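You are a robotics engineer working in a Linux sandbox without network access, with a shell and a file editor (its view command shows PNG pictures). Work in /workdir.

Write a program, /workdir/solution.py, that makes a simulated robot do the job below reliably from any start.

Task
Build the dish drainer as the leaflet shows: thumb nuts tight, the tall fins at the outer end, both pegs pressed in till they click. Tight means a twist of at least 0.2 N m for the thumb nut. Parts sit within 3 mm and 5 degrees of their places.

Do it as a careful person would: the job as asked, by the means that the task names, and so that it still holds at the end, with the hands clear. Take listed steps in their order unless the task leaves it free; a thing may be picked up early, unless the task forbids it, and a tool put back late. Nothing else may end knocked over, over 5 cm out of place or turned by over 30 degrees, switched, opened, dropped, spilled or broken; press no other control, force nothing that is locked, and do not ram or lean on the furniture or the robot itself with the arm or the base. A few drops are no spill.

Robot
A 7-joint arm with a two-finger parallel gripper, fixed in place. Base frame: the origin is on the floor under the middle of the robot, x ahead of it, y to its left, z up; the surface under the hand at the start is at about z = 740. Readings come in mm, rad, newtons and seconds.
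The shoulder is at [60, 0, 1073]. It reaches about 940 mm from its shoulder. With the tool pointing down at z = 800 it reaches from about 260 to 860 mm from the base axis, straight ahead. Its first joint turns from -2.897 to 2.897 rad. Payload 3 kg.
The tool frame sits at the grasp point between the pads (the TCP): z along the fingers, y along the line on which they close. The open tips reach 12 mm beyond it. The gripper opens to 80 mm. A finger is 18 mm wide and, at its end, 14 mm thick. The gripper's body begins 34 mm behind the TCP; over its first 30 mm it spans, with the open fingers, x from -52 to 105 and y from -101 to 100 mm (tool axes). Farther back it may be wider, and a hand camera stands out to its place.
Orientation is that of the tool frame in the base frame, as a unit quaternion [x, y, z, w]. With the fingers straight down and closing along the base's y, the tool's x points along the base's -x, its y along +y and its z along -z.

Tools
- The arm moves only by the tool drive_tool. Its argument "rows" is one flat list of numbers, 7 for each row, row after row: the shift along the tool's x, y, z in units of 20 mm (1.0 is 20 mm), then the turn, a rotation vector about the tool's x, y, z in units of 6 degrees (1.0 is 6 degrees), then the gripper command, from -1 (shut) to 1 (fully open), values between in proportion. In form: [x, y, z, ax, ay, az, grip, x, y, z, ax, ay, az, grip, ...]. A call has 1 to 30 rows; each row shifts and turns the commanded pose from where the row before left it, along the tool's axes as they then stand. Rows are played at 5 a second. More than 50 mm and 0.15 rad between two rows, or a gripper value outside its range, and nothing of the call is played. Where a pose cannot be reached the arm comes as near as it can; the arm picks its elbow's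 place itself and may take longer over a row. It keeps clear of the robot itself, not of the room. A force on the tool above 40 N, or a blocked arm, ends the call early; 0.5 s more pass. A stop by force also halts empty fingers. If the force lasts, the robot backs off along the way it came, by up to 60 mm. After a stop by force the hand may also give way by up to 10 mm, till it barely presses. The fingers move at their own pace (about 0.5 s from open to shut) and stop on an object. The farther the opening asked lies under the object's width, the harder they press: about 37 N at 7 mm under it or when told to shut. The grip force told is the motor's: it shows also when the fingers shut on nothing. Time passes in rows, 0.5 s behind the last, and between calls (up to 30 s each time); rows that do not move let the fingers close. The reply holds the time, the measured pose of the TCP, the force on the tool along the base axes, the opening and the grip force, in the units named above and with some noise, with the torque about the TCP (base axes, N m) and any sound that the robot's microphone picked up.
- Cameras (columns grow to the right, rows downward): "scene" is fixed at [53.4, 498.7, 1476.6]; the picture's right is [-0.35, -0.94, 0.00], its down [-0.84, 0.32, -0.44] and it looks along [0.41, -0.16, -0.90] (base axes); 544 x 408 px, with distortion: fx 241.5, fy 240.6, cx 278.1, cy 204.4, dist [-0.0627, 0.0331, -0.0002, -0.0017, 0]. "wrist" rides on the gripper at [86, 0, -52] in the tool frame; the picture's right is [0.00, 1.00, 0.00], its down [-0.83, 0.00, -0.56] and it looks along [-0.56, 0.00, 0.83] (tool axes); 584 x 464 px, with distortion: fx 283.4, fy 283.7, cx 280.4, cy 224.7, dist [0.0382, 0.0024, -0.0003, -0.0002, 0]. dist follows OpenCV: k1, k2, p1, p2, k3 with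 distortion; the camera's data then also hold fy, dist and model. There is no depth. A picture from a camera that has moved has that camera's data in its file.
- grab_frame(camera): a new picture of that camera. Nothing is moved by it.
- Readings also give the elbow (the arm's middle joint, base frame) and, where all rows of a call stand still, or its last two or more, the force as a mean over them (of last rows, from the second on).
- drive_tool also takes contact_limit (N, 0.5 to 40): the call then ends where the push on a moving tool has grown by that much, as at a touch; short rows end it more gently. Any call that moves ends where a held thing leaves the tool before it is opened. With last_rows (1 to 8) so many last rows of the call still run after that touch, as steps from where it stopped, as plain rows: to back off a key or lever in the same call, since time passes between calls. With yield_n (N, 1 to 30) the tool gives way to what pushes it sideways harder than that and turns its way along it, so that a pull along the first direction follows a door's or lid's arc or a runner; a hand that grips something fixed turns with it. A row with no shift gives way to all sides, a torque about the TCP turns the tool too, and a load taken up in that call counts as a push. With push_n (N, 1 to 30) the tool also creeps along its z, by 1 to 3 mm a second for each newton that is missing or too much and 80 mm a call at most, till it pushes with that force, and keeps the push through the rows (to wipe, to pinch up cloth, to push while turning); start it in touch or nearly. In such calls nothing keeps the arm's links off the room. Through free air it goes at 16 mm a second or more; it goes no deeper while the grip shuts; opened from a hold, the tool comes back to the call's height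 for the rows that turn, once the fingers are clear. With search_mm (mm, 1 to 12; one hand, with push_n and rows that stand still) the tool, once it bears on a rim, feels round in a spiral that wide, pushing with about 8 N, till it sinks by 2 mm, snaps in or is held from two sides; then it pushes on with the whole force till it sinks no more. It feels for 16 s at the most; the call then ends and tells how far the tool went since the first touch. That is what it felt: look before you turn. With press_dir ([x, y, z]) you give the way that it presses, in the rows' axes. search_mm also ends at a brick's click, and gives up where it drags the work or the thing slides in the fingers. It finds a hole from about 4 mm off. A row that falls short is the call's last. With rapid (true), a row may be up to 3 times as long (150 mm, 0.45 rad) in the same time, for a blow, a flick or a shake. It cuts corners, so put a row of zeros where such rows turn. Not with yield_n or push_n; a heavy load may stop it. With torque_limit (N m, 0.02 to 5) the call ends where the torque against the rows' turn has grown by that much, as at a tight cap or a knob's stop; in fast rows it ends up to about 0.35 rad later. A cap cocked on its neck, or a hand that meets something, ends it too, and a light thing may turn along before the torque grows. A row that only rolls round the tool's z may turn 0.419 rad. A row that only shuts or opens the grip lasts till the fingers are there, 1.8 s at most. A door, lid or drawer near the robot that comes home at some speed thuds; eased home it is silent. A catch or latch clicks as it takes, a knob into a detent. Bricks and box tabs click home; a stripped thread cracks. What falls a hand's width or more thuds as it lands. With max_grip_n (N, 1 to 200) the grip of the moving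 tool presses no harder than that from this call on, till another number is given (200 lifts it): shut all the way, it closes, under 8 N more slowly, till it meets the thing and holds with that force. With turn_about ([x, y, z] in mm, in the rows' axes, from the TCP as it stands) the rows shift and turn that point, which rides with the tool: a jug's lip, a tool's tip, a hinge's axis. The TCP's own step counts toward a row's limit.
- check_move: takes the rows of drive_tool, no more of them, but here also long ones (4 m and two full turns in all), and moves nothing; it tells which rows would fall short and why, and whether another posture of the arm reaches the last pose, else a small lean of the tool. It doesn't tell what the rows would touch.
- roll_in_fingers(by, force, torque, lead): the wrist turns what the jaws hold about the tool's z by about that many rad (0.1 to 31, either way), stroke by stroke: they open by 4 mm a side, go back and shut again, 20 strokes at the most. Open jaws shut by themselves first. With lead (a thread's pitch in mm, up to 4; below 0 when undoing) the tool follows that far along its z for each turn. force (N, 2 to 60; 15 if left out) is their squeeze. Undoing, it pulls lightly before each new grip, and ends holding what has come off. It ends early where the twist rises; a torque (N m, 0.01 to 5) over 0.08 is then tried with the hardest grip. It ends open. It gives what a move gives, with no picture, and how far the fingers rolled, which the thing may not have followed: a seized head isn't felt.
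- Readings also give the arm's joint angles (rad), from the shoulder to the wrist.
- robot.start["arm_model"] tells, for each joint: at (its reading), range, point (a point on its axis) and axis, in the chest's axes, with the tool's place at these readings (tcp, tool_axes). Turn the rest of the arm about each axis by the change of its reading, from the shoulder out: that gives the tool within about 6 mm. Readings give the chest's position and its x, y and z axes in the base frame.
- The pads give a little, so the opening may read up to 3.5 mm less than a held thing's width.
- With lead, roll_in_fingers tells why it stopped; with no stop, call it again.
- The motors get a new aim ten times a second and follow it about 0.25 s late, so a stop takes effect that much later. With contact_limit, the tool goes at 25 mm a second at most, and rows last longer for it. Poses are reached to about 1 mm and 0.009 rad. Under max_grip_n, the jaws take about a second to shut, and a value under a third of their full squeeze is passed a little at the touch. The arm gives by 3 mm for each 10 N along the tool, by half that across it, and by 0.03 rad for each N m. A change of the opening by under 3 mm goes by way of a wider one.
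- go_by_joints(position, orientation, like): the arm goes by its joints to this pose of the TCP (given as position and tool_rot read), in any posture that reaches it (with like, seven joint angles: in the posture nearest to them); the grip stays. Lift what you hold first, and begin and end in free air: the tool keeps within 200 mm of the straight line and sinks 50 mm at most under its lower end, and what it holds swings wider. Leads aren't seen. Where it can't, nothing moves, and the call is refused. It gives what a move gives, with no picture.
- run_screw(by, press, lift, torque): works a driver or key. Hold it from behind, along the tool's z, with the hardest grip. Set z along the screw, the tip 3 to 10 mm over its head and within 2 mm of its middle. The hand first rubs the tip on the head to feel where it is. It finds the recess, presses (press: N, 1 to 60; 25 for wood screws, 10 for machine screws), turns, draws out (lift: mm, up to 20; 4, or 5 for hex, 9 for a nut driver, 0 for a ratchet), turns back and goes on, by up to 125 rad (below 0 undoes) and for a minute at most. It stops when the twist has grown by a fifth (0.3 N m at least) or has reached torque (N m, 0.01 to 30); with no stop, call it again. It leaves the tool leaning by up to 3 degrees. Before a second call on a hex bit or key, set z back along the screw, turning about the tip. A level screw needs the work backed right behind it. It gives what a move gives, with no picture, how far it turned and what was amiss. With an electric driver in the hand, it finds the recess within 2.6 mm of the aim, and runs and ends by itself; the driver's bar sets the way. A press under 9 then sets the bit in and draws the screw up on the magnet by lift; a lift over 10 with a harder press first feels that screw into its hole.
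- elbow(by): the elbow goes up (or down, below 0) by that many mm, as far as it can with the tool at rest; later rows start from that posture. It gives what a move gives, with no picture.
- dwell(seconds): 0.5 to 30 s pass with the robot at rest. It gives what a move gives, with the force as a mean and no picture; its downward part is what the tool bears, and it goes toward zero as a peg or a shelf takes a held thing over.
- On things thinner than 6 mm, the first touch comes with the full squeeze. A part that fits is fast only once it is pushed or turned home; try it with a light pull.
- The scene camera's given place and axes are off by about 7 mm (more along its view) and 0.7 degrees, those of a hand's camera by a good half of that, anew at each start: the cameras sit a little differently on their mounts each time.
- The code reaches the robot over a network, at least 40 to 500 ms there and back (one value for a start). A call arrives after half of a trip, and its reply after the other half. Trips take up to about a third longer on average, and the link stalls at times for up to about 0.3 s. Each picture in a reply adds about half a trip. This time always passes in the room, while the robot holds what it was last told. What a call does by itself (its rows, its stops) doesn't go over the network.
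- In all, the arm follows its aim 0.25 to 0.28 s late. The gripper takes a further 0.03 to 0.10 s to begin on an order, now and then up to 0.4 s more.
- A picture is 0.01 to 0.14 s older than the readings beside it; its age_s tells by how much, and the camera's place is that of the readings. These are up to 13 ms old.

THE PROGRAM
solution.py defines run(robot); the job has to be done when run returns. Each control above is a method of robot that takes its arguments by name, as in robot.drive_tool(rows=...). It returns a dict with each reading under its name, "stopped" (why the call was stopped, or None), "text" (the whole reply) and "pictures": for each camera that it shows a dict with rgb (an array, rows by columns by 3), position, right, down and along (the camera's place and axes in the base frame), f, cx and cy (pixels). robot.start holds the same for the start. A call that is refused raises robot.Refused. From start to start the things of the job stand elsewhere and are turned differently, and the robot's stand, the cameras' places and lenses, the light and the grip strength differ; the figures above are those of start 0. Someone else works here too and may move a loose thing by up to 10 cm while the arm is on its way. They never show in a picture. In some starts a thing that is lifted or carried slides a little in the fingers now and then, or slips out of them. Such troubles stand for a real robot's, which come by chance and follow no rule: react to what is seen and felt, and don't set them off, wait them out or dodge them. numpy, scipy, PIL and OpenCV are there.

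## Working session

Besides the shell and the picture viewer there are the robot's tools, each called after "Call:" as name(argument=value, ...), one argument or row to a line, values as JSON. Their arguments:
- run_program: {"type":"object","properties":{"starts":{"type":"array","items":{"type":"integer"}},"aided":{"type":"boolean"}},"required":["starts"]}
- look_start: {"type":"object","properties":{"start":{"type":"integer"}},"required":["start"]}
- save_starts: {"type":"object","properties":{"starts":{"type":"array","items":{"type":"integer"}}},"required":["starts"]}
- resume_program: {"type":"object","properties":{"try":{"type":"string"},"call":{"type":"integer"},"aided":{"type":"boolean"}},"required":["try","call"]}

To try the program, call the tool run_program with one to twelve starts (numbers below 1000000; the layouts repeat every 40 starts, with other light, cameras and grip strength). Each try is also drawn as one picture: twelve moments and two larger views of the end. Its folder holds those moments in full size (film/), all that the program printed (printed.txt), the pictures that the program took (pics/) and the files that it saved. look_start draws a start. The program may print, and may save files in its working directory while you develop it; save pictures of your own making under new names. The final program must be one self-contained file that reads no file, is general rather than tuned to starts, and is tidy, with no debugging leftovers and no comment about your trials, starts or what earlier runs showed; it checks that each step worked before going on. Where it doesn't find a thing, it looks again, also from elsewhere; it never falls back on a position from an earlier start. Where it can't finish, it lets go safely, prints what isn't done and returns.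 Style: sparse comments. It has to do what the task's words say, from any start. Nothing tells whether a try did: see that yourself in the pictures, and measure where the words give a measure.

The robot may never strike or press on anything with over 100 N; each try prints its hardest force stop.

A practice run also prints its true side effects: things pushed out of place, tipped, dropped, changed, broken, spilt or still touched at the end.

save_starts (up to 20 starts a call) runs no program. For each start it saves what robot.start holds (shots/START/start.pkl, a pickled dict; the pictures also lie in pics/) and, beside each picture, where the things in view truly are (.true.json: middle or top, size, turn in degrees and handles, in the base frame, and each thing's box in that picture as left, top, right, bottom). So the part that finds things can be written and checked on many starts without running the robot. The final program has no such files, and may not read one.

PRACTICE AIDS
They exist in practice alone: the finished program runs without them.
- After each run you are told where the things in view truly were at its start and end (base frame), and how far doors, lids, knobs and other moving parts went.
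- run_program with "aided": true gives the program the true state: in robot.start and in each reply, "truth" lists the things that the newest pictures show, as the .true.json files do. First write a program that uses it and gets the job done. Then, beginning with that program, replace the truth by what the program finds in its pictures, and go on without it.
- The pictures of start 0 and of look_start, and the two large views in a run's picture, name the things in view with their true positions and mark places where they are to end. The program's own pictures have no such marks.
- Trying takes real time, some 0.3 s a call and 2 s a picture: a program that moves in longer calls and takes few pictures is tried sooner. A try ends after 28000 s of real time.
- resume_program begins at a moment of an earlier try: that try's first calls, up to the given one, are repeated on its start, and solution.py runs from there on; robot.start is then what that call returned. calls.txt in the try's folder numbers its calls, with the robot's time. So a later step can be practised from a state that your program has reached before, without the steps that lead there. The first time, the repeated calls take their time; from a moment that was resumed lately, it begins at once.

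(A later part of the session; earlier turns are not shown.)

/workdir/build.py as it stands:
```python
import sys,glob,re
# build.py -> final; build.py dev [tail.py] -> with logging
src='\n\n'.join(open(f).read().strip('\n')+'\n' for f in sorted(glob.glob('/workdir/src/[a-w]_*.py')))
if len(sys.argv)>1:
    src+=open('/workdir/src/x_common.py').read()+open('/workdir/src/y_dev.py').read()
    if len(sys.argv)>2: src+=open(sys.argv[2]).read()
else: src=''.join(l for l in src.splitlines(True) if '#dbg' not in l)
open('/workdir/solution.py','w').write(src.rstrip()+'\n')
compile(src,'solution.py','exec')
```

```bash
cd /workdir; wc -l src/*.py; cat src/h_job.py
```

```text
   108 src/a_head.py
   268 src/b_shapes.py
    92 src/c_view.py
   227 src/d_scene.py
   234 src/e_find.py
   151 src/e_later.py
   147 src/f_arm.py
   366 src/g_plan.py
   679 src/h_job.py
    16 src/x_common.py
    32 src/y_dev.py
  2320 total


STEPS = ([('rail', frame(RAIL_MIDDLE, y)) for y in RAIL_SIDES]
         + [('nut', frame(x, y, RAIL_HEIGHT)) for x, y in STUDS]
         + [('tall fin', frame(RAIL_MIDDLE + x, 0, 1.5)) for x in NOTCHES[:3]]
         + [('short fin', frame(RAIL_MIDDLE + x, 0, 1.5)) for x in NOTCHES[3:]]
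         + [('holder', frame(*FRAME)), ('divider', frame(*FRAME, 3.3))]
         + [('peg', frame(x, y, -12)) for x, y in SOCKETS])
THREAD_PITCH = 1.0
SNUG, FIRM, TIGHT = 0.1, 0.36, 0.24
TAPS = np.array([frame(yaw=137.5 * i)[:3, 0] * 0.6 * np.sqrt(i) for i in range(1, 13)])
ROCKING = np.array([(0, 0), (-1.5, 0), (1.5, 0), (0, 3), (0, -3), (-1, 2), (1, -2), (0, 0)])


class Scout:
    """Travelling and looking: keeps the scene up to date."""

    def __init__(self, robot):
        self.arm, self.scene = Arm(robot), Scene()
        self.slab = self.held = self.grip = self.in_hand = None
        self.last_seen, self.counts, self.slab_lost = {}, collections.Counter(), False

    def travel(self, goal):
        arm, load = self.arm, self.held and (self.in_hand, self.held.shape)
        arm.raise_elbow()
        for _ in range(3):
            poses = Room(self.scene, self.held).route(arm.aim, goal, max(arm.opening, arm.width), load)
            if poses:
                break
            note('  WARN no route', to_polar(arm.aim).round(), to_polar(goal).round())  #dbg
            self.back_off()
        else:
            raise Setback('there is no free way')
        arrived = arm.go(*poses, step=49, turn=8.5, still=1)
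        self.check_hold()
        if not arrived or norm((arm.pose - goal)[:3, 3]) > 12:
            note('  travel', arm.stopped, (arm.pose - goal)[:3, 3])  #dbg
            self.back_off()
            raise Setback('the arm was stopped on its way')

    def back_off(self):
        arm = self.arm
        arm.aim = arm.pose
        if arm.aim[2, 3] < self.scene.table + 300:
            arm.rise(30, step=15, contact_limit=15)

    def check_hold(self):
        arm = self.arm
        if self.held and (arm.width < 0.3 * self.grip.width or 'left the tool' in (arm.stopped or '')):
            part, self.held = self.held, None
            note('  LOST', arm.pose[:3, 3], arm.stopped, arm.heard)  #dbg
            part.pose = arm.pose @ self.in_hand
            self.forget(part)
            arm.aim = arm.pose
            arm.rise(max(20, self.scene.table + HEADROOM + 12 - arm.pose[2, 3]), step=20)
            raise Setback(f'the {part.kind} slipped out of the fingers')

    def forget(self, part):
        self.scene.parts.remove(part)
        self.last_seen[part.kind] = np.r_[part.middle[:2], self.scene.table + 20]

    def look(self):
        view = self.arm.look()
        if self.held:
            self.held.pose = view.carried[self.held] = view.tool @ self.in_hand
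        return view

    def look_from(self, poses, count=9):
        views, room = [], Room(self.scene, self.held)
        if not self.held:
            self.arm.opening = 80
        for pose in poses:
            if len(views) < count and min(room.gaps(pose, 80)) > 20:
                with contextlib.suppress(Setback):
                    self.travel(pose)
                    views.append(self.look())
        return views

    def look_over(self, point, distance=310):
        ways = ((-55, 30), (0, 12), (55, 30), (0, 48), (25, 52), (-25, 52), (110, 30))
        return self.look_from([looking_at(point, heading(point - SHOULDER) + turn, slant, distance + further)
                               for further in (0, 70) for turn, slant in ways], 3)

    def look_at_ends(self, part):
        """Looks along a part that lies on its side, from each end that the hand can get to."""
        ways = ((0, 55), (25, 58), (-25, 58), (0, 42), (50, 60), (-50, 60), (30, 42), (-30, 42))
        return [view for end in (part.pose[:3, 2], -part.pose[:3, 2]) for view in self.look_from(
            [looking_at(part.middle, heading(end) + turn, slant, distance)
             for distance in (250, 330) for turn, slant in ways], 1)]

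    def survey(self):
        scene, views, start = self.scene, [], to_polar(self.arm.aim)
        self.arm.go(from_polar(*start[:3], np.clip(start[3], -80, 150)))
        bearings = sorted(range(-45, 100, 28), reverse=bool(start[0] > 25))
        for radius, lean in ((440, 10), (520, -5), (380, 0)):
            views += self.look_from([from_polar(b, radius, 1090, 0, 0, lean) for b in bearings])
            if views:
                scene.balance(views)
                self.slab = spot_slab(scene, views)
            if self.slab:
                break
            bearings.reverse()
        else:
            raise Failed('the slab was not found')
        scene.parts = [self.slab]
        leaflet = spot_leaflet(scene, views, self.slab)
        scene.parts.append(leaflet)
        top = self.slab.pose[:3, 3]
        for ways in (((-70, 29, 280), (0, 6, 270), (0, 52, 270), (70, 29, 280)),
                     ((100, 25, 320), (35, 45, 300), (-35, 15, 300), (-100, 25, 320))):
            views += self.look_from([looking_at(top, heading(top - SHOULDER) + turn, *way)
                                     for turn, *way in ways])
            if calibrate(scene, self.slab, views) > 0.75:
                break
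        else:
            raise Failed('the slab could not be measured')
        scene.settle(leaflet, views)
        note('mount', untwist(inv(CAMERA_MOUNT) @ scene.mount), 'table', scene.table, len(views))  #dbg
        take_stock(scene, views, top, 620)
        self.find_all()
        scene.border = cv2.convexHull(np.float32(np.vstack([part.skin[:, :2] for part in scene.parts])))

    def forget_what_is_gone(self, views, target=None):
        """Drops the loose things that are no longer in their places; tells if there were any."""
        scene, wary = self.scene, self.counts['alarms'] < 2
        gone = [part for part in (scene.parts if wary or target is None else [target])
                if part.kind in ENGAGE and part.seat is None and part is not self.held
                and is_gone(scene, part, views, wary and part is target)]
        for tray in scene.of('rack') + scene.of('stand'):
            load = scene.load_of(tray)
            if set(load) & set(gone):
                gone = list(dict.fromkeys(gone + load + [tray]))
        for part in gone:
            note('  GONE', part.kind, part.middle)  #dbg
            self.forget(part)
        return bool(gone)

    def find_fallen(self, kind, views, place, enough):
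        """Searches the pictures for a part that may lie anyhow, and makes sure from close by."""
        scene = self.scene
        guess, likeness = spot_fallen(scene, views, kind, place, 190)
        if likeness < LIKE:
            return False
        scene.parts.append(guess)
        close = self.look_over(guess.middle, 190 + 0.3 * norm(guess.shape.high - guess.shape.low))
        if kind == 'holder' and abs(guess.pose[2, 2]) < 0.7:
            close += self.look_at_ends(guess)
        scene.parts.remove(guess)
        part, likeness = spot_fallen(scene, close or views, kind, guess.middle, 40)
        if likeness > enough:
            part.stray = True
            scene.parts.append(part)
        return likeness > enough

    def find(self, kind):
        """Looks from ever more places for a missing thing, first where it was last seen."""
        scene, middle = self.scene, to_polar(self.slab.pose)[0]
        places = [from_polar(middle + turn, radius, scene.table, 0)[:3, 3] for radius, turn in
                  ((700, 25), (700, 0), (720, -25), (680, -45), (400, -40), (350, 0), (400, 40), (650, 50))]
        last = self.last_seen.get(kind)
        if last is not None:
            places = [last] + sorted(places, key=lambda place: norm(place - last))
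        for enough, place in itertools.product((0.7, 0.55), places):
            self.counts['searches'] += 1
            views = self.look_over(place, (280, 310, 340)[self.counts['searches'] % 3])
            count = len(scene.of(kind))
            if not views:
                continue
            fallen = last is not None and kind in ENGAGE
            if fallen:
                self.measure(self.slab, *scene.best_views(self.slab, views, 1))
            found = fallen and self.find_fallen(kind, views, place, enough)
            changed = self.forget_what_is_gone(views)
            if changed or not fallen:
                take_stock(scene, views, place, 280)
            if found or changed or len(scene.of(kind)) > count:
                return
        raise Failed(f'a {kind} was not found')

    def find_all(self):
        """Finds what is missing; the rack is looked at anew if the fins in it do not add up."""
        scene = self.scene
        for _ in range(25):
            missing = list(filter(scene.lacks, STOCK))
            if not missing:
                return
            surplus = any(len(scene.of(kind)) > STOCK[kind] for kind in FIN_HEIGHTS)
            if missing[0] in FIN_HEIGHTS and (surplus or missing[0] not in self.last_seen):
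                rack, = scene.of('rack')
                note('  WARN recount')  #dbg
                for part in scene.load_of(rack) + [rack]:
                    self.forget(part)
            else:
                self.find(missing[0])
        raise Failed('the parts could not be told apart')

    def measure(self, base, view):
        """Corrects the pose of the slab or another base; False if it had to be looked for elsewhere."""
        scene, before, play = self.scene, base.pose, 1 if base is self.slab else 5
        scene.fit(base, [view], before, play * np.array([0.4, 0.4, 0.02, 0.01, 0.01, 0.15]))
        share, count = scene.support(base, [view])
        note('  ' + base.kind, untwist(inv(before) @ base.pose).round(1)[[0, 1, 5]], '%.2f %d' % (share, count))  #dbg
        self.follow_slab()
        if count <= 30 or share > (0.6 if base is self.slab else 0.25):
            return True
        if base is not self.slab:
            self.forget(base)
            raise Setback(f'the {base.kind} has been moved')
        self.relocate_slab()
        return False

    def follow_slab(self):
        for part in self.scene.parts:
            if part.seat is not None:
                part.pose = self.slab.pose @ part.seat

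    def relocate_slab(self):
        scene, slab = self.scene, self.slab
        views = self.look_over(slab.middle + 30 * UP, 380)
        others, scene.parts = scene.parts, []
        rough = spot_slab(scene, views)
        scene.parts = others
        trials = [(0.54, slab.pose)]
        for pose in [slab.pose] + ([rough.pose] if rough else []):
            for span, turn in ((12, 4), (2, 1)):
                slab.pose = pose
                self.follow_slab()
                likeness, pose = scene.settle(slab, views, span, turn), slab.pose
            trials.append((likeness, pose))
        likeness, slab.pose = max(trials, key=lambda trial: trial[0])
        self.follow_slab()
        note('  WARN slab relocated', slab.middle, '%.2f' % likeness)  #dbg
        self.slab_lost = likeness < 0.55
        if self.slab_lost:
            raise (Setback if self.held else Failed)('the slab was lost')


class Hand(Scout):
    """Picking parts up and setting them down."""

    def aim_at(self, part, grip):
        """Measures the part afresh, and returns the pose of the tool for the grip."""
        view = self.look()
        before = part.pose  #dbg
        if self.forget_what_is_gone([view], part):
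            self.counts['alarms'] += 1
            self.arm.go(standoff(self.scene, part.pose @ grip.approach), step=15)
            raise Setback('something has been moved')
        self.scene.refine(part, [view])
        note('  seen %.2f' % self.scene.likeness(part, [view]), untwist(inv(before) @ part.pose).round(1))  #dbg
        return part.pose @ grip.approach

    def pick(self, part, grip):
        arm, tool = self.arm, part.pose @ grip.approach
        note('pick', part.kind, part.middle, 'w', grip.width, 'at', grip.pose[:3, 3].round(), 'tool', to_polar(tool)[3:].round(), 'cost %.0f' % grip.cost)  #dbg
        arm.opening = max(grip.opening, 56)
        try:
            self.travel(standoff(self.scene, tool))
        except Setback:
            grip.cost += 6
            raise
        tool = self.aim_at(part, grip)
        arm.opening = grip.opening
        if arm.go(tool @ frame(z=-36), step=5, still=1, contact_limit=8):
            tool = self.aim_at(part, grip)
            arm.go(tool @ frame(z=-32), tool, step=4, contact_limit=6)
        arrived = norm((arm.pose - tool)[:3, 3]) < 3
        if arrived:
            arm.jaws(0)
        note('  width', arm.width, arm.force, untwist(inv(tool) @ arm.pose).round(1), arm.stopped)  #dbg
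        # A part that leans on something may stand askew in the fingers until it is lifted.
        most = grip.opening - 2 if part.stray else grip.width + 1.9
        if arrived and max(1, grip.width - 2.9) < arm.width < most:
            offset = untwist(inv(arm.pose) @ tool) * (1, 0, 1, 0, 1, 0)
            self.held, self.grip, self.in_hand = part, grip, twist(offset) @ inv(grip.pose)
            wary = {'contact_limit': 4 if part.kind in ROUND else 10} if part.stray else {}
            free = arm.rise(28, step=7, **wary)
            self.check_hold()
            free = free and arm.force[2] > -3.5 and arm.rise(30, step=15)
            self.check_hold()
            note('  lifted', free, arm.width, arm.force) if part.stray else 0  #dbg
            if free and abs(arm.width - grip.width + 0.5) < 2.4:
                return
            arm.go(tool, step=4, contact_limit=8)
        self.let_go(grip.opening)
        self.forget(part)
        self.counts['misses'] += 1
        grip.cost += 3
        raise Setback(f'the {part.kind} could not be picked up')

    def press_along(self, tool, moves, force, opening=0):
        """Presses the finger tips on what is under them at this pose, and takes them through the moves."""
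        arm = self.arm
        arm.opening = 56
        self.travel(standoff(self.scene, tool))
        arm.jaws(opening, 10)
        arm.go(tool @ frame(z=-20), step=12)
        touched = not arm.go(tool @ frame(z=8), step=2, contact_limit=3)
        note('  touch', touched, (arm.pose - tool)[:3, 3], arm.force)  #dbg
        if touched:
            path = [move @ arm.aim for move in moves]
            length = norm((path[0] - arm.aim)[:3, 3])
            arm.go(*path, step=min(4.2, 1 + length / 8), turn=3, push_n=force)
        note('  dragged', (arm.pose - tool)[:3, 3], arm.force, arm.stopped)  #dbg
        arm.rise(70, step=10)

    def drag(self, part):
        """Slides or turns a part that cannot be gripped where it lies."""
        self.counts['misses'] = 0
< truncated lines 322-359 >
...hold()
        note('  down', (self.arm.pose - self.tool_for(stop))[:3, 3].round(1), self.arm.force, (self.arm.stopped or '')[8:40])  #dbg
        slack = 15.0 if stop.base is None else 2.0 if self.held.kind == 'nut' else 3.5
        return self.height_over(stop) < slack

    def lower(self, stop):
        self.arm.rise(-self.height_over(stop) - 2.5, step=2 if stop.engage > 8 else 1.2, contact_limit=5)
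        return self.is_down(stop)

    def is_on_rim(self, stop):
        return self.height_over(stop) > stop.engage - 4

    def tap_around(self, stop, offsets):
        """Tries places around the aim; dragging a long part over the rim would turn it in the fingers."""
        error = self.height_over(stop) - stop.engage
        if self.held.kind == 'peg' and abs(error) > 1.8:
            # The picture fixes the tip but for its distance, which the touch now tells.
            ray = self.arm.pose[:3, :3] @ (self.in_hand - self.scene.mount)[:3, 3]
            self.in_hand = shifted(self.in_hand, -error / ray[2] * ray @ self.arm.pose[:3, :3])
            note('  WARN tip', error)  #dbg
        for offset in offsets:
            if self.held.kind == 'rail' and not self.is_on_rim(stop):
                break
            self.arm.rise(4, step=4)
            self.arm.go(shifted(self.tool_for(stop, self.height_over(stop)), offset))
            if self.lower(stop):
                return True
        return False

    def push_down(self, stop, rows, **options):
        down = [float(value) for value in -self.arm.aim[2, :3]]
        self.arm.play([np.zeros(6)] * rows, press_dir=down, **options)
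        note('  search' if 'search_mm' in options else '  push')  #dbg
        return self.is_down(stop)

    def work_in(self, stop, scale):
        kind = self.held.kind
        taps = scale * TAPS * (0.6 if kind in ('rail', 'nut') else 1)
        if kind in ('nut', 'peg', 'divider'):
            return self.tap_around(stop, taps)
        taps = taps[:6]
        if kind in FIN_HEIGHTS:
            across = stop.base.pose[:3, 1 if self.is_on_rim(stop) else 0]
            taps = np.outer((0, -0.7, 0.7, -1.2), scale * across)
        if kind == 'holder':
            # The jaws centre it between them, but not along them.
            taps = np.r_[taps, np.outer((2.4, -2.4, 3.8, -3.8), unit(self.arm.pose[:3, 0] * (1, 1, 0)))]
        if self.tap_around(stop, taps):
            return True
        for _ in range(2):
            if kind == 'rail' and not self.is_on_rim(stop) and self.push_down(stop, 20, push_n=10, yield_n=2):
                return True
            if self.push_down(stop, 5, push_n=8, search_mm=3):
                return True
            if self.is_on_rim(stop):
                break
        return False

    def slide_in(self, stop):
        """Lowers the held part at a stop, feeling for the opening if it catches."""
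        for scale in (1.0, 1.4, 1.8):
            self.travel(self.tool_for(stop, stop.engage + 28))
            view = self.look()
            self.scene.fit_held(self.held, view)
            self.in_hand = inv(view.tool) @ self.held.pose
            if stop.base and not self.measure(stop.base, view):
                continue
            for height in (14, 8, 4):
                self.arm.go(self.tool_for(stop, stop.engage + height), step=6, turn=2)
                self.check_hold()
            if self.lower(stop) or self.lower(stop) or stop.engage and self.work_in(stop, scale):
                return
            self.arm.rise(stop.engage + 20 - self.height_over(stop), step=5)
            self.check_hold()
        raise Setback(f'the {self.held.kind} did not go in')

    def press(self):
        arm = self.arm
        arm.heard = ''
        for _ in range(16):
            arm.rise(-1.3, step=0.7)
            note('  press', arm.force[2], arm.heard)  #dbg
            if 'snap' in arm.heard or 'click' in arm.heard:
                return
            self.check_hold()
            if arm.force[2] > 26:
                break
        arm.rise(30, step=3)
        raise Setback('the peg did not click')

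    def set_down(self, stop, doubtful=False):
        part = self.held
        note('  to', stop.base and stop.base.kind, stop.place(stop.pose)[:3, 3].round(), 'up', stop.pose[2, :3].round(1), 'tool', to_polar(self.tool_for(stop))[3:].round())  #dbg
        self.slide_in(stop)
        if stop.final and part.kind == 'peg':
            self.press()
        doubtful = doubtful or stop.rest is not stop.pose or self.height_over(stop) > 3.5
        self.let_go(release(part.kind, self.grip, stop), stop)
        part.pose, part.stray = stop.place(stop.rest), True
        if doubtful and stop.base is None:
            self.forget(part)

    def put_aside(self):
        """Sets the held part down anywhere, best where it stands upright."""
        part = self.held
        stops = relay_stops(Room(self.scene, part), part.kind)
        for stop in stops:
            stop.cost += 10 * (1 - stop.rest[2, 2])
        _, stop = Planner(self.scene, part, stops).best_stop(inv(self.in_hand), self.grip, 0)
        if stop is None:
            raise Failed(f'there is no room to put the {part.kind} down')
        self.set_down(stop, doubtful=True)

    def bring(self, parts, stops):
        """Takes one of the parts to one of the stops or a relay further; returns the part if it is there."""
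        planners = [Planner(self.scene, part, stops) for part in parts]
        for relays in range(4):
            options = [(*planner.best_grip(part.pose, relays), part, planner)
                       for part, planner in zip(parts, planners)]
            _, grip, pose, part, planner = min(options, key=lambda option: option[0])
            if grip:
                part.pose = pose
                stop = planner.best_stop(grip.pose, grip, relays)[1]
                note('plan', relays) if relays else 0  #dbg
                self.pick(part, grip)
                self.set_down(stop)
                return None if relays else part
        raise NoWay(f'no way was found to pick up the {parts[0].kind}')


class Job(Hand):
    """The steps of the leaflet."""

    def open_steps(self):
        return [(kind, seat) for kind, seat in STEPS
                if not any(part.seat is seat for part in self.scene.parts)]

    def move_holder(self, fin):
        """Brings the holder to where a fin that lies flat can be stood up on its rim."""
        scene, stops = self.scene, []
        holder, = scene.of('holder')
        home = holder.pose
        for stop in relay_stops(Room(scene, holder), 'holder'):
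            if stop.pose[2, 2] > 0.99:
                holder.pose = stop.pose
                planner = Planner(scene, fin, rim_stops(holder, fin.kind))
                stop.cost = min(grip.cost + planner.best_stop(grip.pose, grip, 0)[0]
                                for grip in planner.grips if grip.width > 60)
                stops.append(stop)
        holder.pose = home
        note('move holder', sorted(round(min(s.cost, 99)) for s in stops)[:5])  #dbg
        self.counts['holder moves'] += bool(self.bring([holder], stops))

    def stroke(self, start, span, limit, sink=0.0):
        """Turns the nut by one stroke and goes back; tells if the twist reached the limit."""
        arm, light = self.arm, limit == SNUG
        arm.jaws(0, 9)
        if not light:
            arm.jaws(0)
        if abs(arm.width - 24.8) > 2.5:
            raise Setback('the nut is not on its stud')
        free = arm.roll(span if light else min(span, 60), 20 if light else 3, sink, torque_limit=limit)
        reached = not free and 'torque grew' in arm.stopped
        note('  stroke', limit, '%.0f' % (to_polar(start)[3] - to_polar(arm.pose)[3]), arm.width, arm.force, arm.torque[2], (arm.stopped or '')[8:50])  #dbg
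        arm.jaws(34)
        arm.roll(to_polar(arm.aim)[3] - to_polar(start)[3], 23.9)
        arm.go(start)
        return reached

    def screw(self, nut):
        """Runs a nut down its stud, twists it firmly, and tests that it is tight."""
        arm = self.arm
        stud = to_polar(nut.pose @ frame(z=16) @ HAND_DOWN)[:3]
        low, high = Room(self.scene, nut).sweep(from_polar(*stud, 0))
        start, span = from_polar(*stud, high), high - low
        arm.opening = 36
        self.travel(shifted(start, 45 * UP))
        for height in (25, 12):
            arm.go(shifted(start, height * UP), step=10)
        try:
            arm.go(start, step=3, contact_limit=6)
            note('  sweep', low, high, (arm.pose - start)[:3, 3], arm.stopped)  #dbg
            if arm.pose[2, 3] > start[2, 3] + 3:
                raise Setback('something is in the way of a nut')
            for turned in np.arange(0, 3200, span):
                if self.stroke(start, span, SNUG, THREAD_PITCH * span / 360 + (turned < 300)):
                    self.stroke(start, span, FIRM)
                    self.stroke(start, span, FIRM)
                    if self.stroke(start, span, TIGHT):
                        return
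            raise Setback('a nut did not get tight')
        finally:
            self.let_go(36)

    def judge(self, part, views):
        """The misfit of a part in its seat, infinite if it is not seen, and whether it has stuck."""
        scene, seat, fin = self.scene, self.slab.pose @ part.seat, part.kind in FIN_HEIGHTS
        likeness = scene.fit_seated(part, views, seat)
        offset = untwist(inv(seat) @ part.pose)
        note('  sits', part.kind, offset.round(1), '%.2f' % likeness)  #dbg
        if likeness < (0.55 if fin else 0.35) or part.kind == 'holder' and scene.is_reversed(part, views):
            return np.inf, False
        return misfit(part, seat), fin and (offset[2] > 1.8 or abs(offset[4]) > 2.8)

    def check(self, part, views):
        """Makes sure that a part is in its seat, if in doubt from close by; else its step is open again."""
        error, stuck = self.judge(part, views) if views else (np.inf, False)
        for again in range(4):
            if not stuck and (again or error < 0.9):
                break
            if again:
                with contextlib.suppress(Setback):
                    self.nudge(part)
            views = self.look_over(part.middle, 230)
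            self.scene.settle(self.slab, views, 1, 0.3)
            self.follow_slab()
            error, stuck = self.judge(part, views)
        self.follow_slab()
        if error > 0.9:
            note('  WARN not seated', part.kind)  #dbg
            if stuck:
                self.counts['second tries'] = 2
            self.forget(part)

    def finish(self, part, seat):
        """Fastens and checks a part that has been put in its seat."""
        part.seat = seat
        self.follow_slab()
        try:
            if part.kind == 'nut':
                self.screw(part)
            view = self.look()
            self.measure(self.slab, view)
            # From one side alone, a part that is caught above its seat can look right.
            self.check(part, [] if part.kind in CAUGHT else [view])
        except (Failed, Setback):
            self.forget(part)
            raise

    def lies_in(self, part, seat):
        """Whether a part is in a seat, or so nearly that it can be brought home there."""
        pose = self.slab.pose @ seat
        if part.kind in ROUND:
            return norm((part.middle - pose[:3, 3])[:2]) < 4 and abs(part.pose[2, 2]) > 0.9
        return misfit(part, pose) < (3 if part.kind in FIN_HEIGHTS else 1.2)

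    def make_way(self, part):
        """Changes things so that a part for which no plan was found can be brought to its seat."""
        if self.forget_what_is_gone(self.look_over(part.middle)):
            return
        spare_rim = self.scene.loose('holder') and not self.counts['holder moves']
        if part.kind in FIN_HEIGHTS and spare_rim and Planner(self.scene, part, []).can_grip(part.pose):
            self.move_holder(part)
        else:
            self.drag(part)

    def attempt(self, kind, seat):
        stuck = self.held
        if stuck:
            self.put_aside()
        if self.slab_lost:
            self.relocate_slab()
        if stuck:
            return self.inspect()
        self.find_all()
        loose = self.scene.loose(kind)
        there = [part for part in loose if self.lies_in(part, seat)]
        parts = there or [part for part in loose if part.stray] or loose
        self.counts['second tries'] += bool(there)
        if there and self.counts['second tries'] % 3:
            note('  WARN there', kind)  #dbg
            if kind == 'peg':
                self.nudge(there[0])
            return self.finish(there[0], seat)
        if self.counts['misses'] > 2 and parts[0].stray and not there:
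            return self.drag(parts[0])
        try:
            part = self.bring(parts, seat_stops(self.slab, kind, seat))
        except NoWay:
            return None if there else self.make_way(parts[0])
        if part:
            self.finish(part, seat)

    def install(self, kind, seat):
        """Works on a step till it is done, or an earlier one has to be done again."""
        for _ in range(20):
            try:
                self.attempt(kind, seat)
            except Setback as setback:
                print(f'Trying again: {setback}.')
                note('  SETBACK', setback)  #dbg
            if not any(first is seat for _, first in self.open_steps()[:1]):
                self.counts.clear()
                return
        raise Failed(f'the {kind} could not be put in its place')

    def inspect(self):
        """Looks the drainer over for parts that have been pushed out of place."""
        views = [view for x in (-60, 120) for view in self.look_over(carry(self.slab.pose, (x, 0, 45)))]
        self.scene.settle(self.slab, views, 2, 1)
        self.follow_slab()
        for part in list(self.scene.parts):
            if part.seat is not None and part.kind not in ('rail', 'nut', 'peg'):
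                self.check(part, self.scene.best_views(part, views, 3))

    def give_up(self):
        troubles = Failed, Setback, self.arm.robot.Refused
        with contextlib.suppress(*troubles):
            if self.held:
                self.put_aside()
        with contextlib.suppress(*troubles):
            if self.held:
                self.arm.rise(self.scene.table - self.arm.pose[2, 3], step=4, contact_limit=4)
                self.let_go(self.grip.opening)


def run(robot):
    robot = Spy(robot)  #dbg
    grips.cache_clear()
    job = Job(robot)
    try:
        job.survey()
        for _ in range(2 * len(STEPS)):
            job.install(*job.open_steps()[0])
            if not job.open_steps():
                job.inspect()
            if not job.open_steps():
                print('The drainer is built.')
                return
    except (Failed, Setback, robot.Refused) as trouble:
        print(f'Stopped: {trouble}.')
        job.give_up()
    print('Not done:', ', '.join(kind for kind, _ in job.open_steps()))
```

```bash
cd /workdir; cat src/e_later.py; cat tmp/ov.py; ls runs/037_start181 | head -20
```

```text
class Clues:
    """The edges and the colours in some pictures that the known parts do not account for."""

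    def __init__(self, scene, views, colours):
        self.views, self.cameras, self.maps = views, [], []
        for view in views:
            camera, free = inv(view.tool @ scene.mount), view.free(scene.mount)
            edges, fresh = free.copy(), {colour: np.ones_like(free) for colour in colours}
            for part in scene.parts:
                for pixel in scene.outline(part, view)[1]:
                    cv2.circle(edges, tuple(map(round, pixel)), 3, 0, -1)
                skin = carry(camera, part.skin)
                hull = view.pixels(skin[view.covers(skin)]).astype(np.int32)
                for colour in colours:
                    if len(hull) and (part.shape.colour == colour or part.kind == 'leaflet'):
                        cv2.fillConvexPoly(fresh[colour], cv2.convexHull(hull), 0.7)
            shades = [(scene.shade(view.rgb, colour) * fresh[colour] - 0.5) * free for colour in colours]
            self.maps.append(np.dstack([view.field * edges[..., None], *shades]).astype(np.float32))
            self.cameras.append(camera.astype(np.float32))

    def match(self, poses, marks, blur):
        """How well the marks of a part fit in each of the poses."""
        points, tangents, layers = np.float32(marks[:, :3].T), np.float32(marks[:, 3:6].T), marks[:, 6]
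        painted, merit = np.flatnonzero(layers), np.zeros(len(poses))
        for view, camera, image in zip(self.views, self.cameras, self.maps):
            image = cv2.GaussianBlur(image, (0, 0), blur)
            image[..., :2] *= np.hypot(blur, 1.8) / 2
            for first in range(0, len(poses), 2000):
                local = camera @ np.float32(poses[first:first + 2000])
                at, way = local[:, :3, :3] @ points + local[:, :3, 3:], local[:, :3, :3] @ tangents
                found = sample(image, view.pixels(at.transpose(0, 2, 1)))
                dx, dy = (way[:, i] - at[:, i] * way[:, 2] / np.maximum(at[:, 2], 1) for i in (0, 1))
                edge = found[..., 0] * (dy * dy - dx * dx) - found[..., 1] * 2 * dx * dy
                edge = np.minimum(edge / (dx * dx + dy * dy + 0.1), 0.8)[:, layers == 0]
                colour = found[:, painted, layers[painted].astype(int)]
                merit[first:first + 2000] += edge.mean(1) + 0.5 * colour.mean(1)
        return merit / len(self.views)


def marks_of(shape, rest, colours, random):
    """Points that show from above, each with the direction of its edge or the layer of its colour."""
    eye = carry(inv(rest), 5000 * UP)
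    groups = [(*shape.edges(eye), 0, 44)]
    for layer, colour in enumerate(colours, 2):
        points = shape.skin[shape.paint == colour]
        groups.append((points, 0 * points, layer, 14))
    marks = []
    for points, tangents, layer, count in groups:
        seen = ~shape.hides(points + 1.5 * unit(eye), eye, -0.3) & (abs(tangents @ rest[2, :3]) < 0.9)
        marks.append(random.permutation(np.c_[points, tangents, np.full(len(points), layer)][seen])[:count])
    return np.vstack(marks)


def twists(sixes):
    poses = np.tile(np.eye(4), (len(sixes), 1, 1))
    poses[:, :3, :3] = Rotation.from_rotvec(sixes[:, 3:], degrees=True).as_matrix()
    poses[:, :3, 3] = sixes[:, :3]
    return poses


def scatter(scene, shape, rest, centre, reach, random):
    """Random poses around the centre in which a part lies on the table or on other things."""
    count = int(np.clip(3 * reach ** 2, 12000, 120000))
    lean = random.normal(0, 18, (count, 2)) * (random.random((count, 1)) < 0.6)
    place = centre[:2] + random.uniform(-reach, reach, (count, 2))
    poses = (twists(np.c_[place, np.zeros((count, 3)), random.uniform(0, 360, count)])
             @ twists(np.c_[np.zeros((count, 3)), lean, np.zeros(count)]) @ rest)
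    ground = np.full((400, 400), scene.table)

    def cells(points):
        return tuple(np.moveaxis(((points[..., :2] - centre[:2]) / 5 + 200).astype(int).clip(0, 399), -1, 0))

    for part in scene.parts:
        np.maximum.at(ground, cells(part.skin), part.skin[:, 2])
    points = random.permutation(shape.skin)[:40] @ poses[:, :3, :3].transpose(0, 2, 1) + poses[:, None, :3, 3]
    lifts = np.sort(ground[cells(points)] - points[..., 2], axis=1)
    poses[:, 2, 3] += lifts[np.arange(count), random.choice([-1, -1, -3, -10], count)].clip(
        scene.table - points[..., 2].min(1))
    return poses


def unlike(poses, merit, shape, count):
    """The best poses, at most one of each bunch of similar ones."""
    order = np.argsort(-merit)[:50 * count]
    middles = poses[order, :3, :3] @ shape.middle + poses[order, :3, 3]
    keys = np.c_[middles[:, :2] / 16, 1.4 * poses[order, :3, 2]].round()
    return poses[order[np.sort(np.unique(keys, axis=0, return_index=True)[1])[:count]]]


def climb(clues, poses, shape, marks, random):
    """Improves each pose by ever smaller random changes; returns the poses and their merits."""
    middle = frame(*shape.middle)
    levers = [norm(np.cross(marks[:, :3] - middle[:3, 3], axis), axis=1).mean() for axis in np.eye(3)]
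    scale = np.r_[1, 1, 1, np.minimum(np.degrees(1 / np.array(levers)), 3)]
    for size in np.geomspace(5, 0.7, 16):
        changes = random.normal(0, size, (len(poses), 28, 6)) * (random.random((len(poses), 28, 6)) < 0.5)
        changes[:, 0] = 0
        moves = middle @ twists(changes.reshape(-1, 6) * scale) @ inv(middle)
        trials = np.repeat(poses, 28, axis=0) @ moves
        merit = clues.match(trials, marks, size).reshape(-1, 28)
        poses = trials[28 * np.arange(len(poses)) + merit.argmax(1)]
    return poses, merit.max(1)


def straighten(scene, part):
    """Levels a part that all but lies flat, and turns a round one so that its y axis is level."""
    axis = part.pose[:3, 2]
    if part.kind in ROUND:
        level = unit(cross(UP, axis + 1e-6))
        part.pose = rigid(np.c_[cross(level, axis), level, axis], part.pose[:3, 3])
    up = part.pose[2, :3] * (abs(part.pose[2, :3]) == abs(part.pose[2, :3]).max())
    up = part.pose[:3, :3] @ unit(up)
    pivot = frame(*part.middle)
    pose = pivot @ twist(np.r_[0, 0, 0, unit(cross(up, UP)) * angle(up, UP)]) @ inv(pivot) @ part.pose
    skin = carry(pose, part.shape.skin)
    if norm(skin - part.skin, axis=1).max() < 1.8:
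        height = skin[:, 2].min() - scene.table
        part.pose = shifted(pose, -height * (height < 2.5) * UP)


def spot_fallen(scene, views, kind, centre, reach):
    """The best match for a part that may lie anyhow, and how well it is seen."""
    shape, random = SHAPES[kind], np.random.default_rng(len(views) + reach)
    colours = sorted(set(shape.paint) - {'any'})
    clues = Clues(scene, views, colours)
    best, most = (None, 0.0), 0.0
    for pitch, roll in RESTS[kind]:
        if min(pitch, roll) < 0:
            continue
        rest = resting(kind, pitch, roll)
        marks = marks_of(shape, rest, colours, random)
        poses = scatter(scene, shape, rest, centre, reach, random)
        poses = unlike(poses, clues.match(poses, marks, 5.0), shape, 100)
        for pose in unlike(*climb(clues, poses, shape, marks, random), shape, 5):
            part = Part(kind, pose)
            scene.fit(part, views, frame(*part.middle), (4, 4, 4, 6, 6, 6), (5, 4, 3, 2, 2))
            if part.skin[:, 2].min() < scene.table - 4 or scene.overlaps(part):
                continue
            if kind == 'holder' and scene.is_reversed(part, views):
                part.pose = part.pose @ frame(z=82, roll=180)
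            likeness = scene.likeness(part, views)
            merit = likeness * (0.3 + clues.match(part.pose[None], marks, 1.5)[0])
            note('   guess', kind, pitch, roll, part.middle.round(), part.pose[2, :3].round(2) * 10, '%.2f %.2f' % (likeness, merit)) if 'V' in globals() else 0  #dbg
            if merit > most:
                best, most = (part, likeness), merit
    if best[0]:
        straighten(scene, best[0])
        note('  fallen', kind, best[0].middle.round(), 'up', best[0].pose[2, :3].round(2) * 10, '%.2f %.2f' % (best[1], most))  #dbg
    return best
exec(open('/workdir/tmp/lib.py').read())
# ov.py out cols scale files...
def scene_of(v):
    sc=Scene(); sc.mount=v.o['mount']
    for k,p,s in v.o['parts']:
        if k!="x": q=Part(k,p); q.seat=s; sc.parts.append(q)
    sc.table=sc.of('slab')[0].pose[2,3]-17 if sc.of('slab') else 740
    return sc
if __name__=='__main__':
    out,cols,k=sys.argv[1],int(sys.argv[2]),float(sys.argv[3]); ims=[]
    for f in sys.argv[4:]:
        v=load(f); im=cv2.resize(overlay(scene_of(v),v,[] if 'RAW' in os.environ else None),None,fx=k/2,fy=k/2,interpolation=cv2.INTER_AREA)
        cv2.putText(im,f.split('/')[-1][:-4],(3,16),0,0.55,(0,0,255),2); ims.append(im)
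    while len(ims)%cols: ims.append(np.zeros_like(ims[0]))
    cv2.imwrite(out,np.vstack([np.hstack(ims[i:i+cols]) for i in range(0,len(ims),cols)]))
calls.txt
film
film.png
log.txt
p0003.pkl
p0005.pkl
p0007.pkl
p0009.pkl
p0011.pkl
p0013.pkl
p0015.pkl
p0017.pkl
p0019.pkl
p0021.pkl
p0023.pkl
p0025.pkl
p0035.pkl
p0037.pkl
p0039.pkl
p0041.pkl
```

```bash
cd /workdir; sed -n 318,362p src/h_job.py; cat src/d_scene.py
```

```text
        shifts = np.zeros((8, 3))
        if part.kind in FIN_HEIGHTS:
            upright = (19 - FIN_HEIGHTS[part.kind]) * part.pose[:3, 2] * (1, 1, 0)
            shifts = upright + ROCKING @ self.slab.pose[:3, :2].T
        moves = [frame(*shift) for shift in shifts]
        tool = press_spot(Room(self.scene, part), part, moves[:1])
        note('  WARN nudge', part.kind, shifts[0], tool is not None)  #dbg
        if tool is None:
            raise Setback(f'there is no room to press on the {part.kind}')
        self.press_along(tool, moves, 20 if part.kind == 'peg' else 5)

    def let_go(self, opening, stop=None):
        arm = self.arm
        arm.jaws(opening)
        self.held = None
        if stop and stop.lean:
            # A fin that went in leaning can stick so; the finger tips brush it upright.
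            pivot = rigid(stop.base.pose[:3, :3], arm.aim[:3, 3] + 30 * UP)
            arm.go(pivot @ frame(pitch=0.75 * stop.lean) @ inv(pivot) @ arm.aim, turn=1.5, contact_limit=8)
        arm.go(arm.aim @ frame(z=-24), step=6)
        arm.go(arm.aim @ frame(z=-40), step=20, still=2)

    def tool_for(self, stop, height=0.0):
        return shifted(stop.place(stop.pose) @ inv(self.in_hand), height * UP)

    def height_over(self, stop):
        return self.arm.pose[2, 3] - self.tool_for(stop)[2, 3]

    def is_down(self, stop):
        self.check_hold()
        note('  down', (self.arm.pose - self.tool_for(stop))[:3, 3].round(1), self.arm.force, (self.arm.stopped or '')[8:40])  #dbg
        slack = 15.0 if stop.base is None else 2.0 if self.held.kind == 'nut' else 3.5
        return self.height_over(stop) < slack

    def lower(self, stop):
        self.arm.rise(-self.height_over(stop) - 2.5, step=2 if stop.engage > 8 else 1.2, contact_limit=5)
        return self.is_down(stop)

    def is_on_rim(self, stop):
        return self.height_over(stop) > stop.engage - 4

    def tap_around(self, stop, offsets):
        """Tries places around the aim; dragging a long part over the rim would turn it in the fingers."""
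        error = self.height_over(stop) - stop.engage
        if self.held.kind == 'peg' and abs(error) > 1.8:
ON_TABLE = np.array([10.0, 10.0, 0.2, 0.05, 0.05, 8.0])
# Ways to slip in the fingers: the sag, the spans to search, the play of the fit, and a penalty.
SLIPS = ((0, (0, 0, 0), (0.4, 0.4, 0.6), 0.0), (0, (0, 0, 0), (2, 2, 3), 0.05),
         (7, (0, 7, 0), (0.4, 2, 0.6), 0.1), (0, (0, 0, 30), (0.4, 0.4, 3), 0.08),
         (0, (10, 12, 14), (2, 2, 3), 0.17))
# Height, roll and pitch of the ways in which a part gets caught above its seat.
CAUGHT = {'holder': [(4.5, 8.8, 0), (4.5, -8.8, 0), (4.5, 0, 5.2), (4.5, 0, -5.2), (9, 0, 0)],
          **dict.fromkeys(FIN_HEIGHTS, [(3, 0, 0), (5.3, 6.5, 0), (5.3, -6.5, 0), (10.7, 0, 0)])}


class Scene:
    """The parts as far as they are known, and the means to measure them in pictures."""

    def __init__(self):
        self.parts = []
        self.mount = CAMERA_MOUNT.copy()
        self.table, self.border = TABLE, None
        self.tint = np.ones(3)

    def of(self, kind):
        return [part for part in self.parts if part.kind == kind]

    def loose(self, kind):
        return [part for part in self.of(kind) if part.seat is None]

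    def lacks(self, kind):
        return len(self.of(kind)) < STOCK[kind]

    def load_of(self, tray):
        return [part for part in self.parts if part.kind in ENGAGE and part.seat is None
                and (abs(carry(inv(tray.pose), part.middle)) < tray.shape.high)[:2].all()]

    def balance(self, views):
        """Takes the grey table top as the neutral colour."""
        rgb = np.vstack([view.rgb[view.size[1] // 3::4, ::4].reshape(-1, 3) for view in views])
        grey = (np.ptp(rgb, axis=1) < 0.25 * rgb.max(1)) & (abs(rgb.mean(1) - 90) < 45)
        self.tint = np.median(rgb[grey] / rgb[grey].mean(1, keepdims=True), axis=0)

    def shade(self, rgb, colour):
        """How much like the named colour these pixels are, from 0 to 1."""
        red, green, blue = np.moveaxis(rgb / self.tint.astype(np.float32) + 3, -1, 0)
        warmth = (red - blue) / (red + blue)
        wood, teal = ramp(warmth, 0.16, 0.25), ramp((green - red) / (green + red), 0.06, 0.14)
        if colour in ('wood', 'teal'):
            return wood if colour == 'wood' else teal
        return (1 - wood) * (1 - teal) * (ramp(green, 110, 145) if colour == 'pale'
                                          else ramp(warmth, 0.09, 0.05))

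    def in_sight(self, points, view, own=None):
        camera = view.tool @ self.mount
        seen = view.covers(carry(inv(camera), points))
        screens = [(view.fingers, view.tool, 1.5)]
        screens += [(part.shape, view.carried.get(part, part.pose), 0.3)
                    for part in self.parts if part is not own]
        screens += [(own.shape, own.pose, -0.3)] if own else []
        for shape, pose, grow in screens:
            if seen.any():
                back = inv(pose)
                seen[seen] = ~shape.hides(carry(back, points[seen]), carry(back, camera[:3, 3]), grow)
        return seen

    def outline(self, part, view):
        """The part's visible edge points: in the room, in the picture, and their normals there."""
        camera = view.tool @ self.mount
        points, tangents = part.shape.edges(carry(inv(part.pose), camera[:3, 3]))
        points, tangents = carry(part.pose, points), tangents @ part.pose[:3, :3].T
        local = carry(inv(camera), points)
        pixels = view.pixels(local)
        along = view.pixels(local + 0.5 * tangents @ camera[:3, :3]) - pixels
        length = norm(along, axis=1)
        keep = self.in_sight(points, view, part) & (length * local[:, 2] > 0.12 * view.focus[0])
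        return points[keep], pixels[keep], along[keep, ::-1] * (-1, 1) / length[keep, None]

    def search(self, part, views, pivot, spans, count=9):
        """Moves the part to the best of a grid of poses around the pivot."""
        grid = np.array(list(itertools.product(
            *[np.linspace(-span, span, count) if span else [0.0] for span in spans])))
        turns = Rotation.from_rotvec(grid[:, 3:], degrees=True).as_matrix()
        merit = np.zeros(len(grid))
        for view in views:
            points, _, normals = self.outline(part, view)
            skip = len(points) // 150 + 1
            moved = carry(inv(pivot), points[::skip]) @ turns.transpose(0, 2, 1) + grid[:, None, :3]
            pixels = view.pixels(carry(inv(view.tool @ self.mount) @ pivot, moved))
            merit += skip * (sample(view.field, pixels) * doubled(normals[::skip])).sum((1, 2))
        best = grid[np.argmax(merit - 1e-3 * norm(grid, axis=1))]
        part.pose = pivot @ twist(best) @ inv(pivot) @ part.pose

    def fit(self, part, views, pivot, spread, reaches=(4, 3, 2, 2), calibrate=False):
        """Draws the model onto the edges in the pictures; may correct the camera's mount too."""
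        first, mount = part.pose, self.mount
        stiffness = 1 / np.r_[spread, [10, 10, 10, 1, 1, 1] if calibrate else [1e-4] * 6] ** 2
        change = np.zeros(12)
        for reach in reaches:
            slopes, misses, weights = [np.zeros((0, 12))], [[]], [[]]
            for view in views:
                points, pixels, normals = self.outline(part, view)
                if not len(points):
                    continue
                offsets, strength = view.nearest_edges(pixels, normals, reach)
                camera = view.tool @ self.mount
                local = carry(inv(camera), points)
                pull = np.column_stack([((view.pixels(local + 0.1 * axis) - pixels) * normals).sum(1)
                                        for axis in np.eye(3)]) / 0.1
                push = pull @ camera[:3, :3].T @ pivot[:3, :3]
                lever = carry(inv(pivot), points) - change[:3]
                slopes.append(np.c_[push, np.radians(np.cross(lever, push)),
                                    -pull, -np.radians(np.cross(local, pull))])
                misses.append(offsets)
                weights.append(ramp(strength, 2, 12))
            slopes, misses, weights = map(np.concatenate, (slopes, misses, weights))
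            step = np.zeros(12)
            for width in np.geomspace(reach, max(0.5, reach / 5), 10):
                trust = weights / (1 + ((slopes @ step - misses) / width) ** 2) ** 2
                step = np.linalg.solve(slopes.T @ (slopes * trust[:, None]) + np.diag(stiffness),
                                       slopes.T @ (trust * misses) - stiffness * change)
            change += step
            part.pose = pivot @ twist(change[:6]) @ inv(pivot) @ first
            self.mount = mount @ twist(change[6:])

    def support(self, part, views):
        """The share of the part's visible edge points that the pictures bear out, and their number."""
        hits = total = 0
        for view in views:
            _, pixels, normals = self.outline(part, view)
            if len(pixels):
                offsets, strength = view.nearest_edges(pixels, normals, 2)
                aligned = (sample(view.field, pixels) * doubled(normals)).sum(1) > 0.05
                hits += np.sum((abs(offsets) < 1.3) & (strength > 2.5) & aligned)
                total += len(pixels)
        return hits / max(total, 1), total

    def hue(self, part, views):
        """How far the part's visible surface has the colours it should have, from 0 to 1."""
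        shape, skip = part.shape, len(part.shape.skin) // 300 + 1
        paint, inner = shape.paint[::skip], shape.inner[::skip]
        shades = {colour: [] for colour in set(paint) - {'any'}}
        for view in views:
            seen = self.in_sight(part.skin[::skip], view, part)
            rgb = sample(view.rgb, view.pixels(carry(inv(view.tool @ self.mount) @ part.pose, inner)))
            for colour, found in shades.items():
                found.extend(self.shade(rgb[seen & (paint == colour)], colour))
        weights = [min(len(found), 20) + 1e-6 for found in shades.values()]
        return np.average([np.mean(found or 0) for found in shades.values()], weights=weights)

    def likeness(self, part, views):
        share, count = self.support(part, views)
        return share * ramp(self.hue(part, views), 0.15, 0.6) * ramp(count, 0, 16)

    def best_views(self, part, views, count=4):
        def worth(view):
            distance = norm((view.tool @ self.mount)[:3, 3] - part.middle)
            return len(self.outline(part, view)[0]) / distance
        return sorted(views, key=worth, reverse=True)[:count]

    def settle(self, part, views, span=6.0, turn=3.0):
        """Fits a part that is roughly placed on level ground, and tells how well it is seen."""
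        views = self.best_views(part, views)
        pivot = frame(*part.middle)
        self.search(part, views, pivot, (span, span, 0, 0, 0, turn * (part.kind not in ROUND)))
        self.fit(part, views, pivot, ON_TABLE * (1, 1, 1, 1, 1, 0.01 if part.kind in ROUND else 1))
        return self.likeness(part, views)

    def refine(self, part, views):
        """Fits a part that is known well; it is moved to other edges only for a clearly better match."""
        start, trials = part.pose, []
        for span, penalty in ((0, 0.0), (4, 0.05)):
            part.pose = start
            trials.append((self.settle(part, views, span, span / 2) - penalty, part.pose))
        if part.kind in SLOTTED and start[2, 2] > 0.9:
            part.pose, sideways = start, 16.0 * (part.kind == 'peg')
            self.search(part, views, start, (0, 0, 0, sideways, 16, 0), 25)
            self.fit(part, views, start, (1, 1, 0.3, 0.1 + sideways / 4, 4, 0.5))
            trials.append((self.likeness(part, views) - 0.12, part.pose))
        likeness, part.pose = max(trials, key=lambda trial: trial[0])
        return likeness

    def fit_seated(self, part, views, seat):
        """Fits a part that should be in its seat, or has got caught on the way there."""
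        part.pose, fin = seat, part.kind in FIN_HEIGHTS
        self.fit(part, views, seat, (1, 1, 1, 0.3, 3 if fin else 0.3, 0.3), (6, 4, 3, 2))
        trials = [(self.likeness(part, views), part.pose)]
        for height, roll, pitch in CAUGHT.get(part.kind, ()):
            part.pose, pivot = seat @ frame(z=height, roll=roll, pitch=pitch), seat @ frame(z=19)
            spans = (0, 0, 3 if height < 4 else 1, 0, 12, 0) if fin else (7, 7, 0, 0, 0, 0)
            self.search(part, views, pivot, spans, 13)
            self.fit(part, views, pivot, (0.6, 1, 1, 0.6, 2 if fin else 0.6, 0.3))
            trials.append((self.likeness(part, views) - 0.03, part.pose))
        note('  caught', ' '.join('%.2f' % t[0] for t in trials)) if part.kind == 'holder' else 0  #dbg
        likeness, part.pose = max(trials, key=lambda trial: trial[0])
        return likeness

    def fit_held(self, part, view):
        """Fits a part in the fingers; the simplest slip that explains the picture is preferred."""
        start, tool, trials = part.pose, view.tool, []
        plumb = tool @ frame(pitch=heading(-tool[2, 2::-2]))
        askew = 1.0 if part.kind == 'peg' else 0.2
        for sag, (x, z, swing), (loose_x, loose_z, loose_swing), penalty in SLIPS:
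            part.pose = shifted(start, sag * plumb[:3, 2])
            self.search(part, [view], plumb, (x, 0, z, 0, swing, 0), 21 if x else 41)
            self.fit(part, [view], plumb, (loose_x, 0.15, loose_z, askew, loose_swing, 0.2))
            trials.append((self.support(part, [view])[0] - penalty, part.pose))
        _, part.pose = max(trials, key=lambda trial: trial[0])
        note('  in hand', ' '.join('%.2f' % t[0] for t in trials), untwist(inv(tool) @ part.pose @ inv(start) @ tool).round(1))  #dbg

    def overlaps(self, part):
        points = carry(part.pose, part.shape.inner[::3])
        inside = np.zeros(len(points), bool)
        for other in self.parts:
            local = carry(inv(other.pose), points)
            for planes in other.shape.solids:
                inside |= (local @ planes[:, :3].T + planes[:, 3]).max(1) < 0.5
        return inside.mean() > 0.2

    def is_reversed(self, holder, views):
        """Whether the holder's ends are mixed up: the open one shows light and shade, the base is plain."""
        votes = 0.0
        for view, (z, sign) in itertools.product(views, ((83, -1), (-1, 1))):
            points = carry(holder.pose, [(x, y, z) for x in range(-40, 41, 5) for y in range(-20, 21, 5)])
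            camera, seen = view.tool @ self.mount, self.in_sight(points, view, holder)
            if seen.mean() > 0.3:
                grey = sample(view.rgb, view.pixels(carry(inv(camera), points[seen]))).mean(1)
                facing = abs(unit(camera[:3, 3] - points.mean(0)) @ holder.pose[:3, 2])
                votes += sign * facing ** 3 * np.clip(grey.std() / grey.mean() - 0.12, -0.1, 0.1)
        return votes > 0
```

```bash
cd /workdir; cat tmp/lib.py; python3 build.py dev >/dev/null; RAW=1 python3 tmp/ov.py tmp/o.png 3 1 runs/037_start181/p00{41,43,45,47,49,51}.pkl
```

```text
import glob,pickle,time,sys,os
_src=''.join(open(f).read() for f in sorted(glob.glob('/workdir/src/[a-w]_*.py')))
open('/workdir/tmp/_all.py','w').write(_src)
exec(compile(_src,'/workdir/tmp/_all.py','exec'))
np.set_printoptions(suppress=True,precision=2,linewidth=200)
def note(*a): print(*a) if 'QUIET' not in os.environ else 0
exec(open('/workdir/src/x_common.py').read())
def load(f):
    o=pickle.load(open(f,'rb')); v=View(o['pictures']['wrist'],o['grip_width']); v.o=o; return v
STARTS=(0,1,3,4,8,10,12,22,24,30,32,38)
def survey(s): return [load(f'/workdir/runs/009_start{s}/{n}.pkl') for n in 'v0 v1 v2 v3 v4 v5 c0 c1 c2 c3'.split()]
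def truths(views):
    seen={}
    for v in views:
        for t in v.o.get('truth',[]): seen[(t['name'],tuple(t['centre']))]=t
    return list(seen.values())
GT=pickle.load(open('/workdir/tmp/gt.pkl','rb'))
def gt_scene(s):
    sc=Scene(); sc.mount=GT[s][0].copy(); sc.parts=[Part(k,p) for k,p in GT[s][1]]; sc.table=sc.of('slab')[0].pose[2,3]-17; return sc
```

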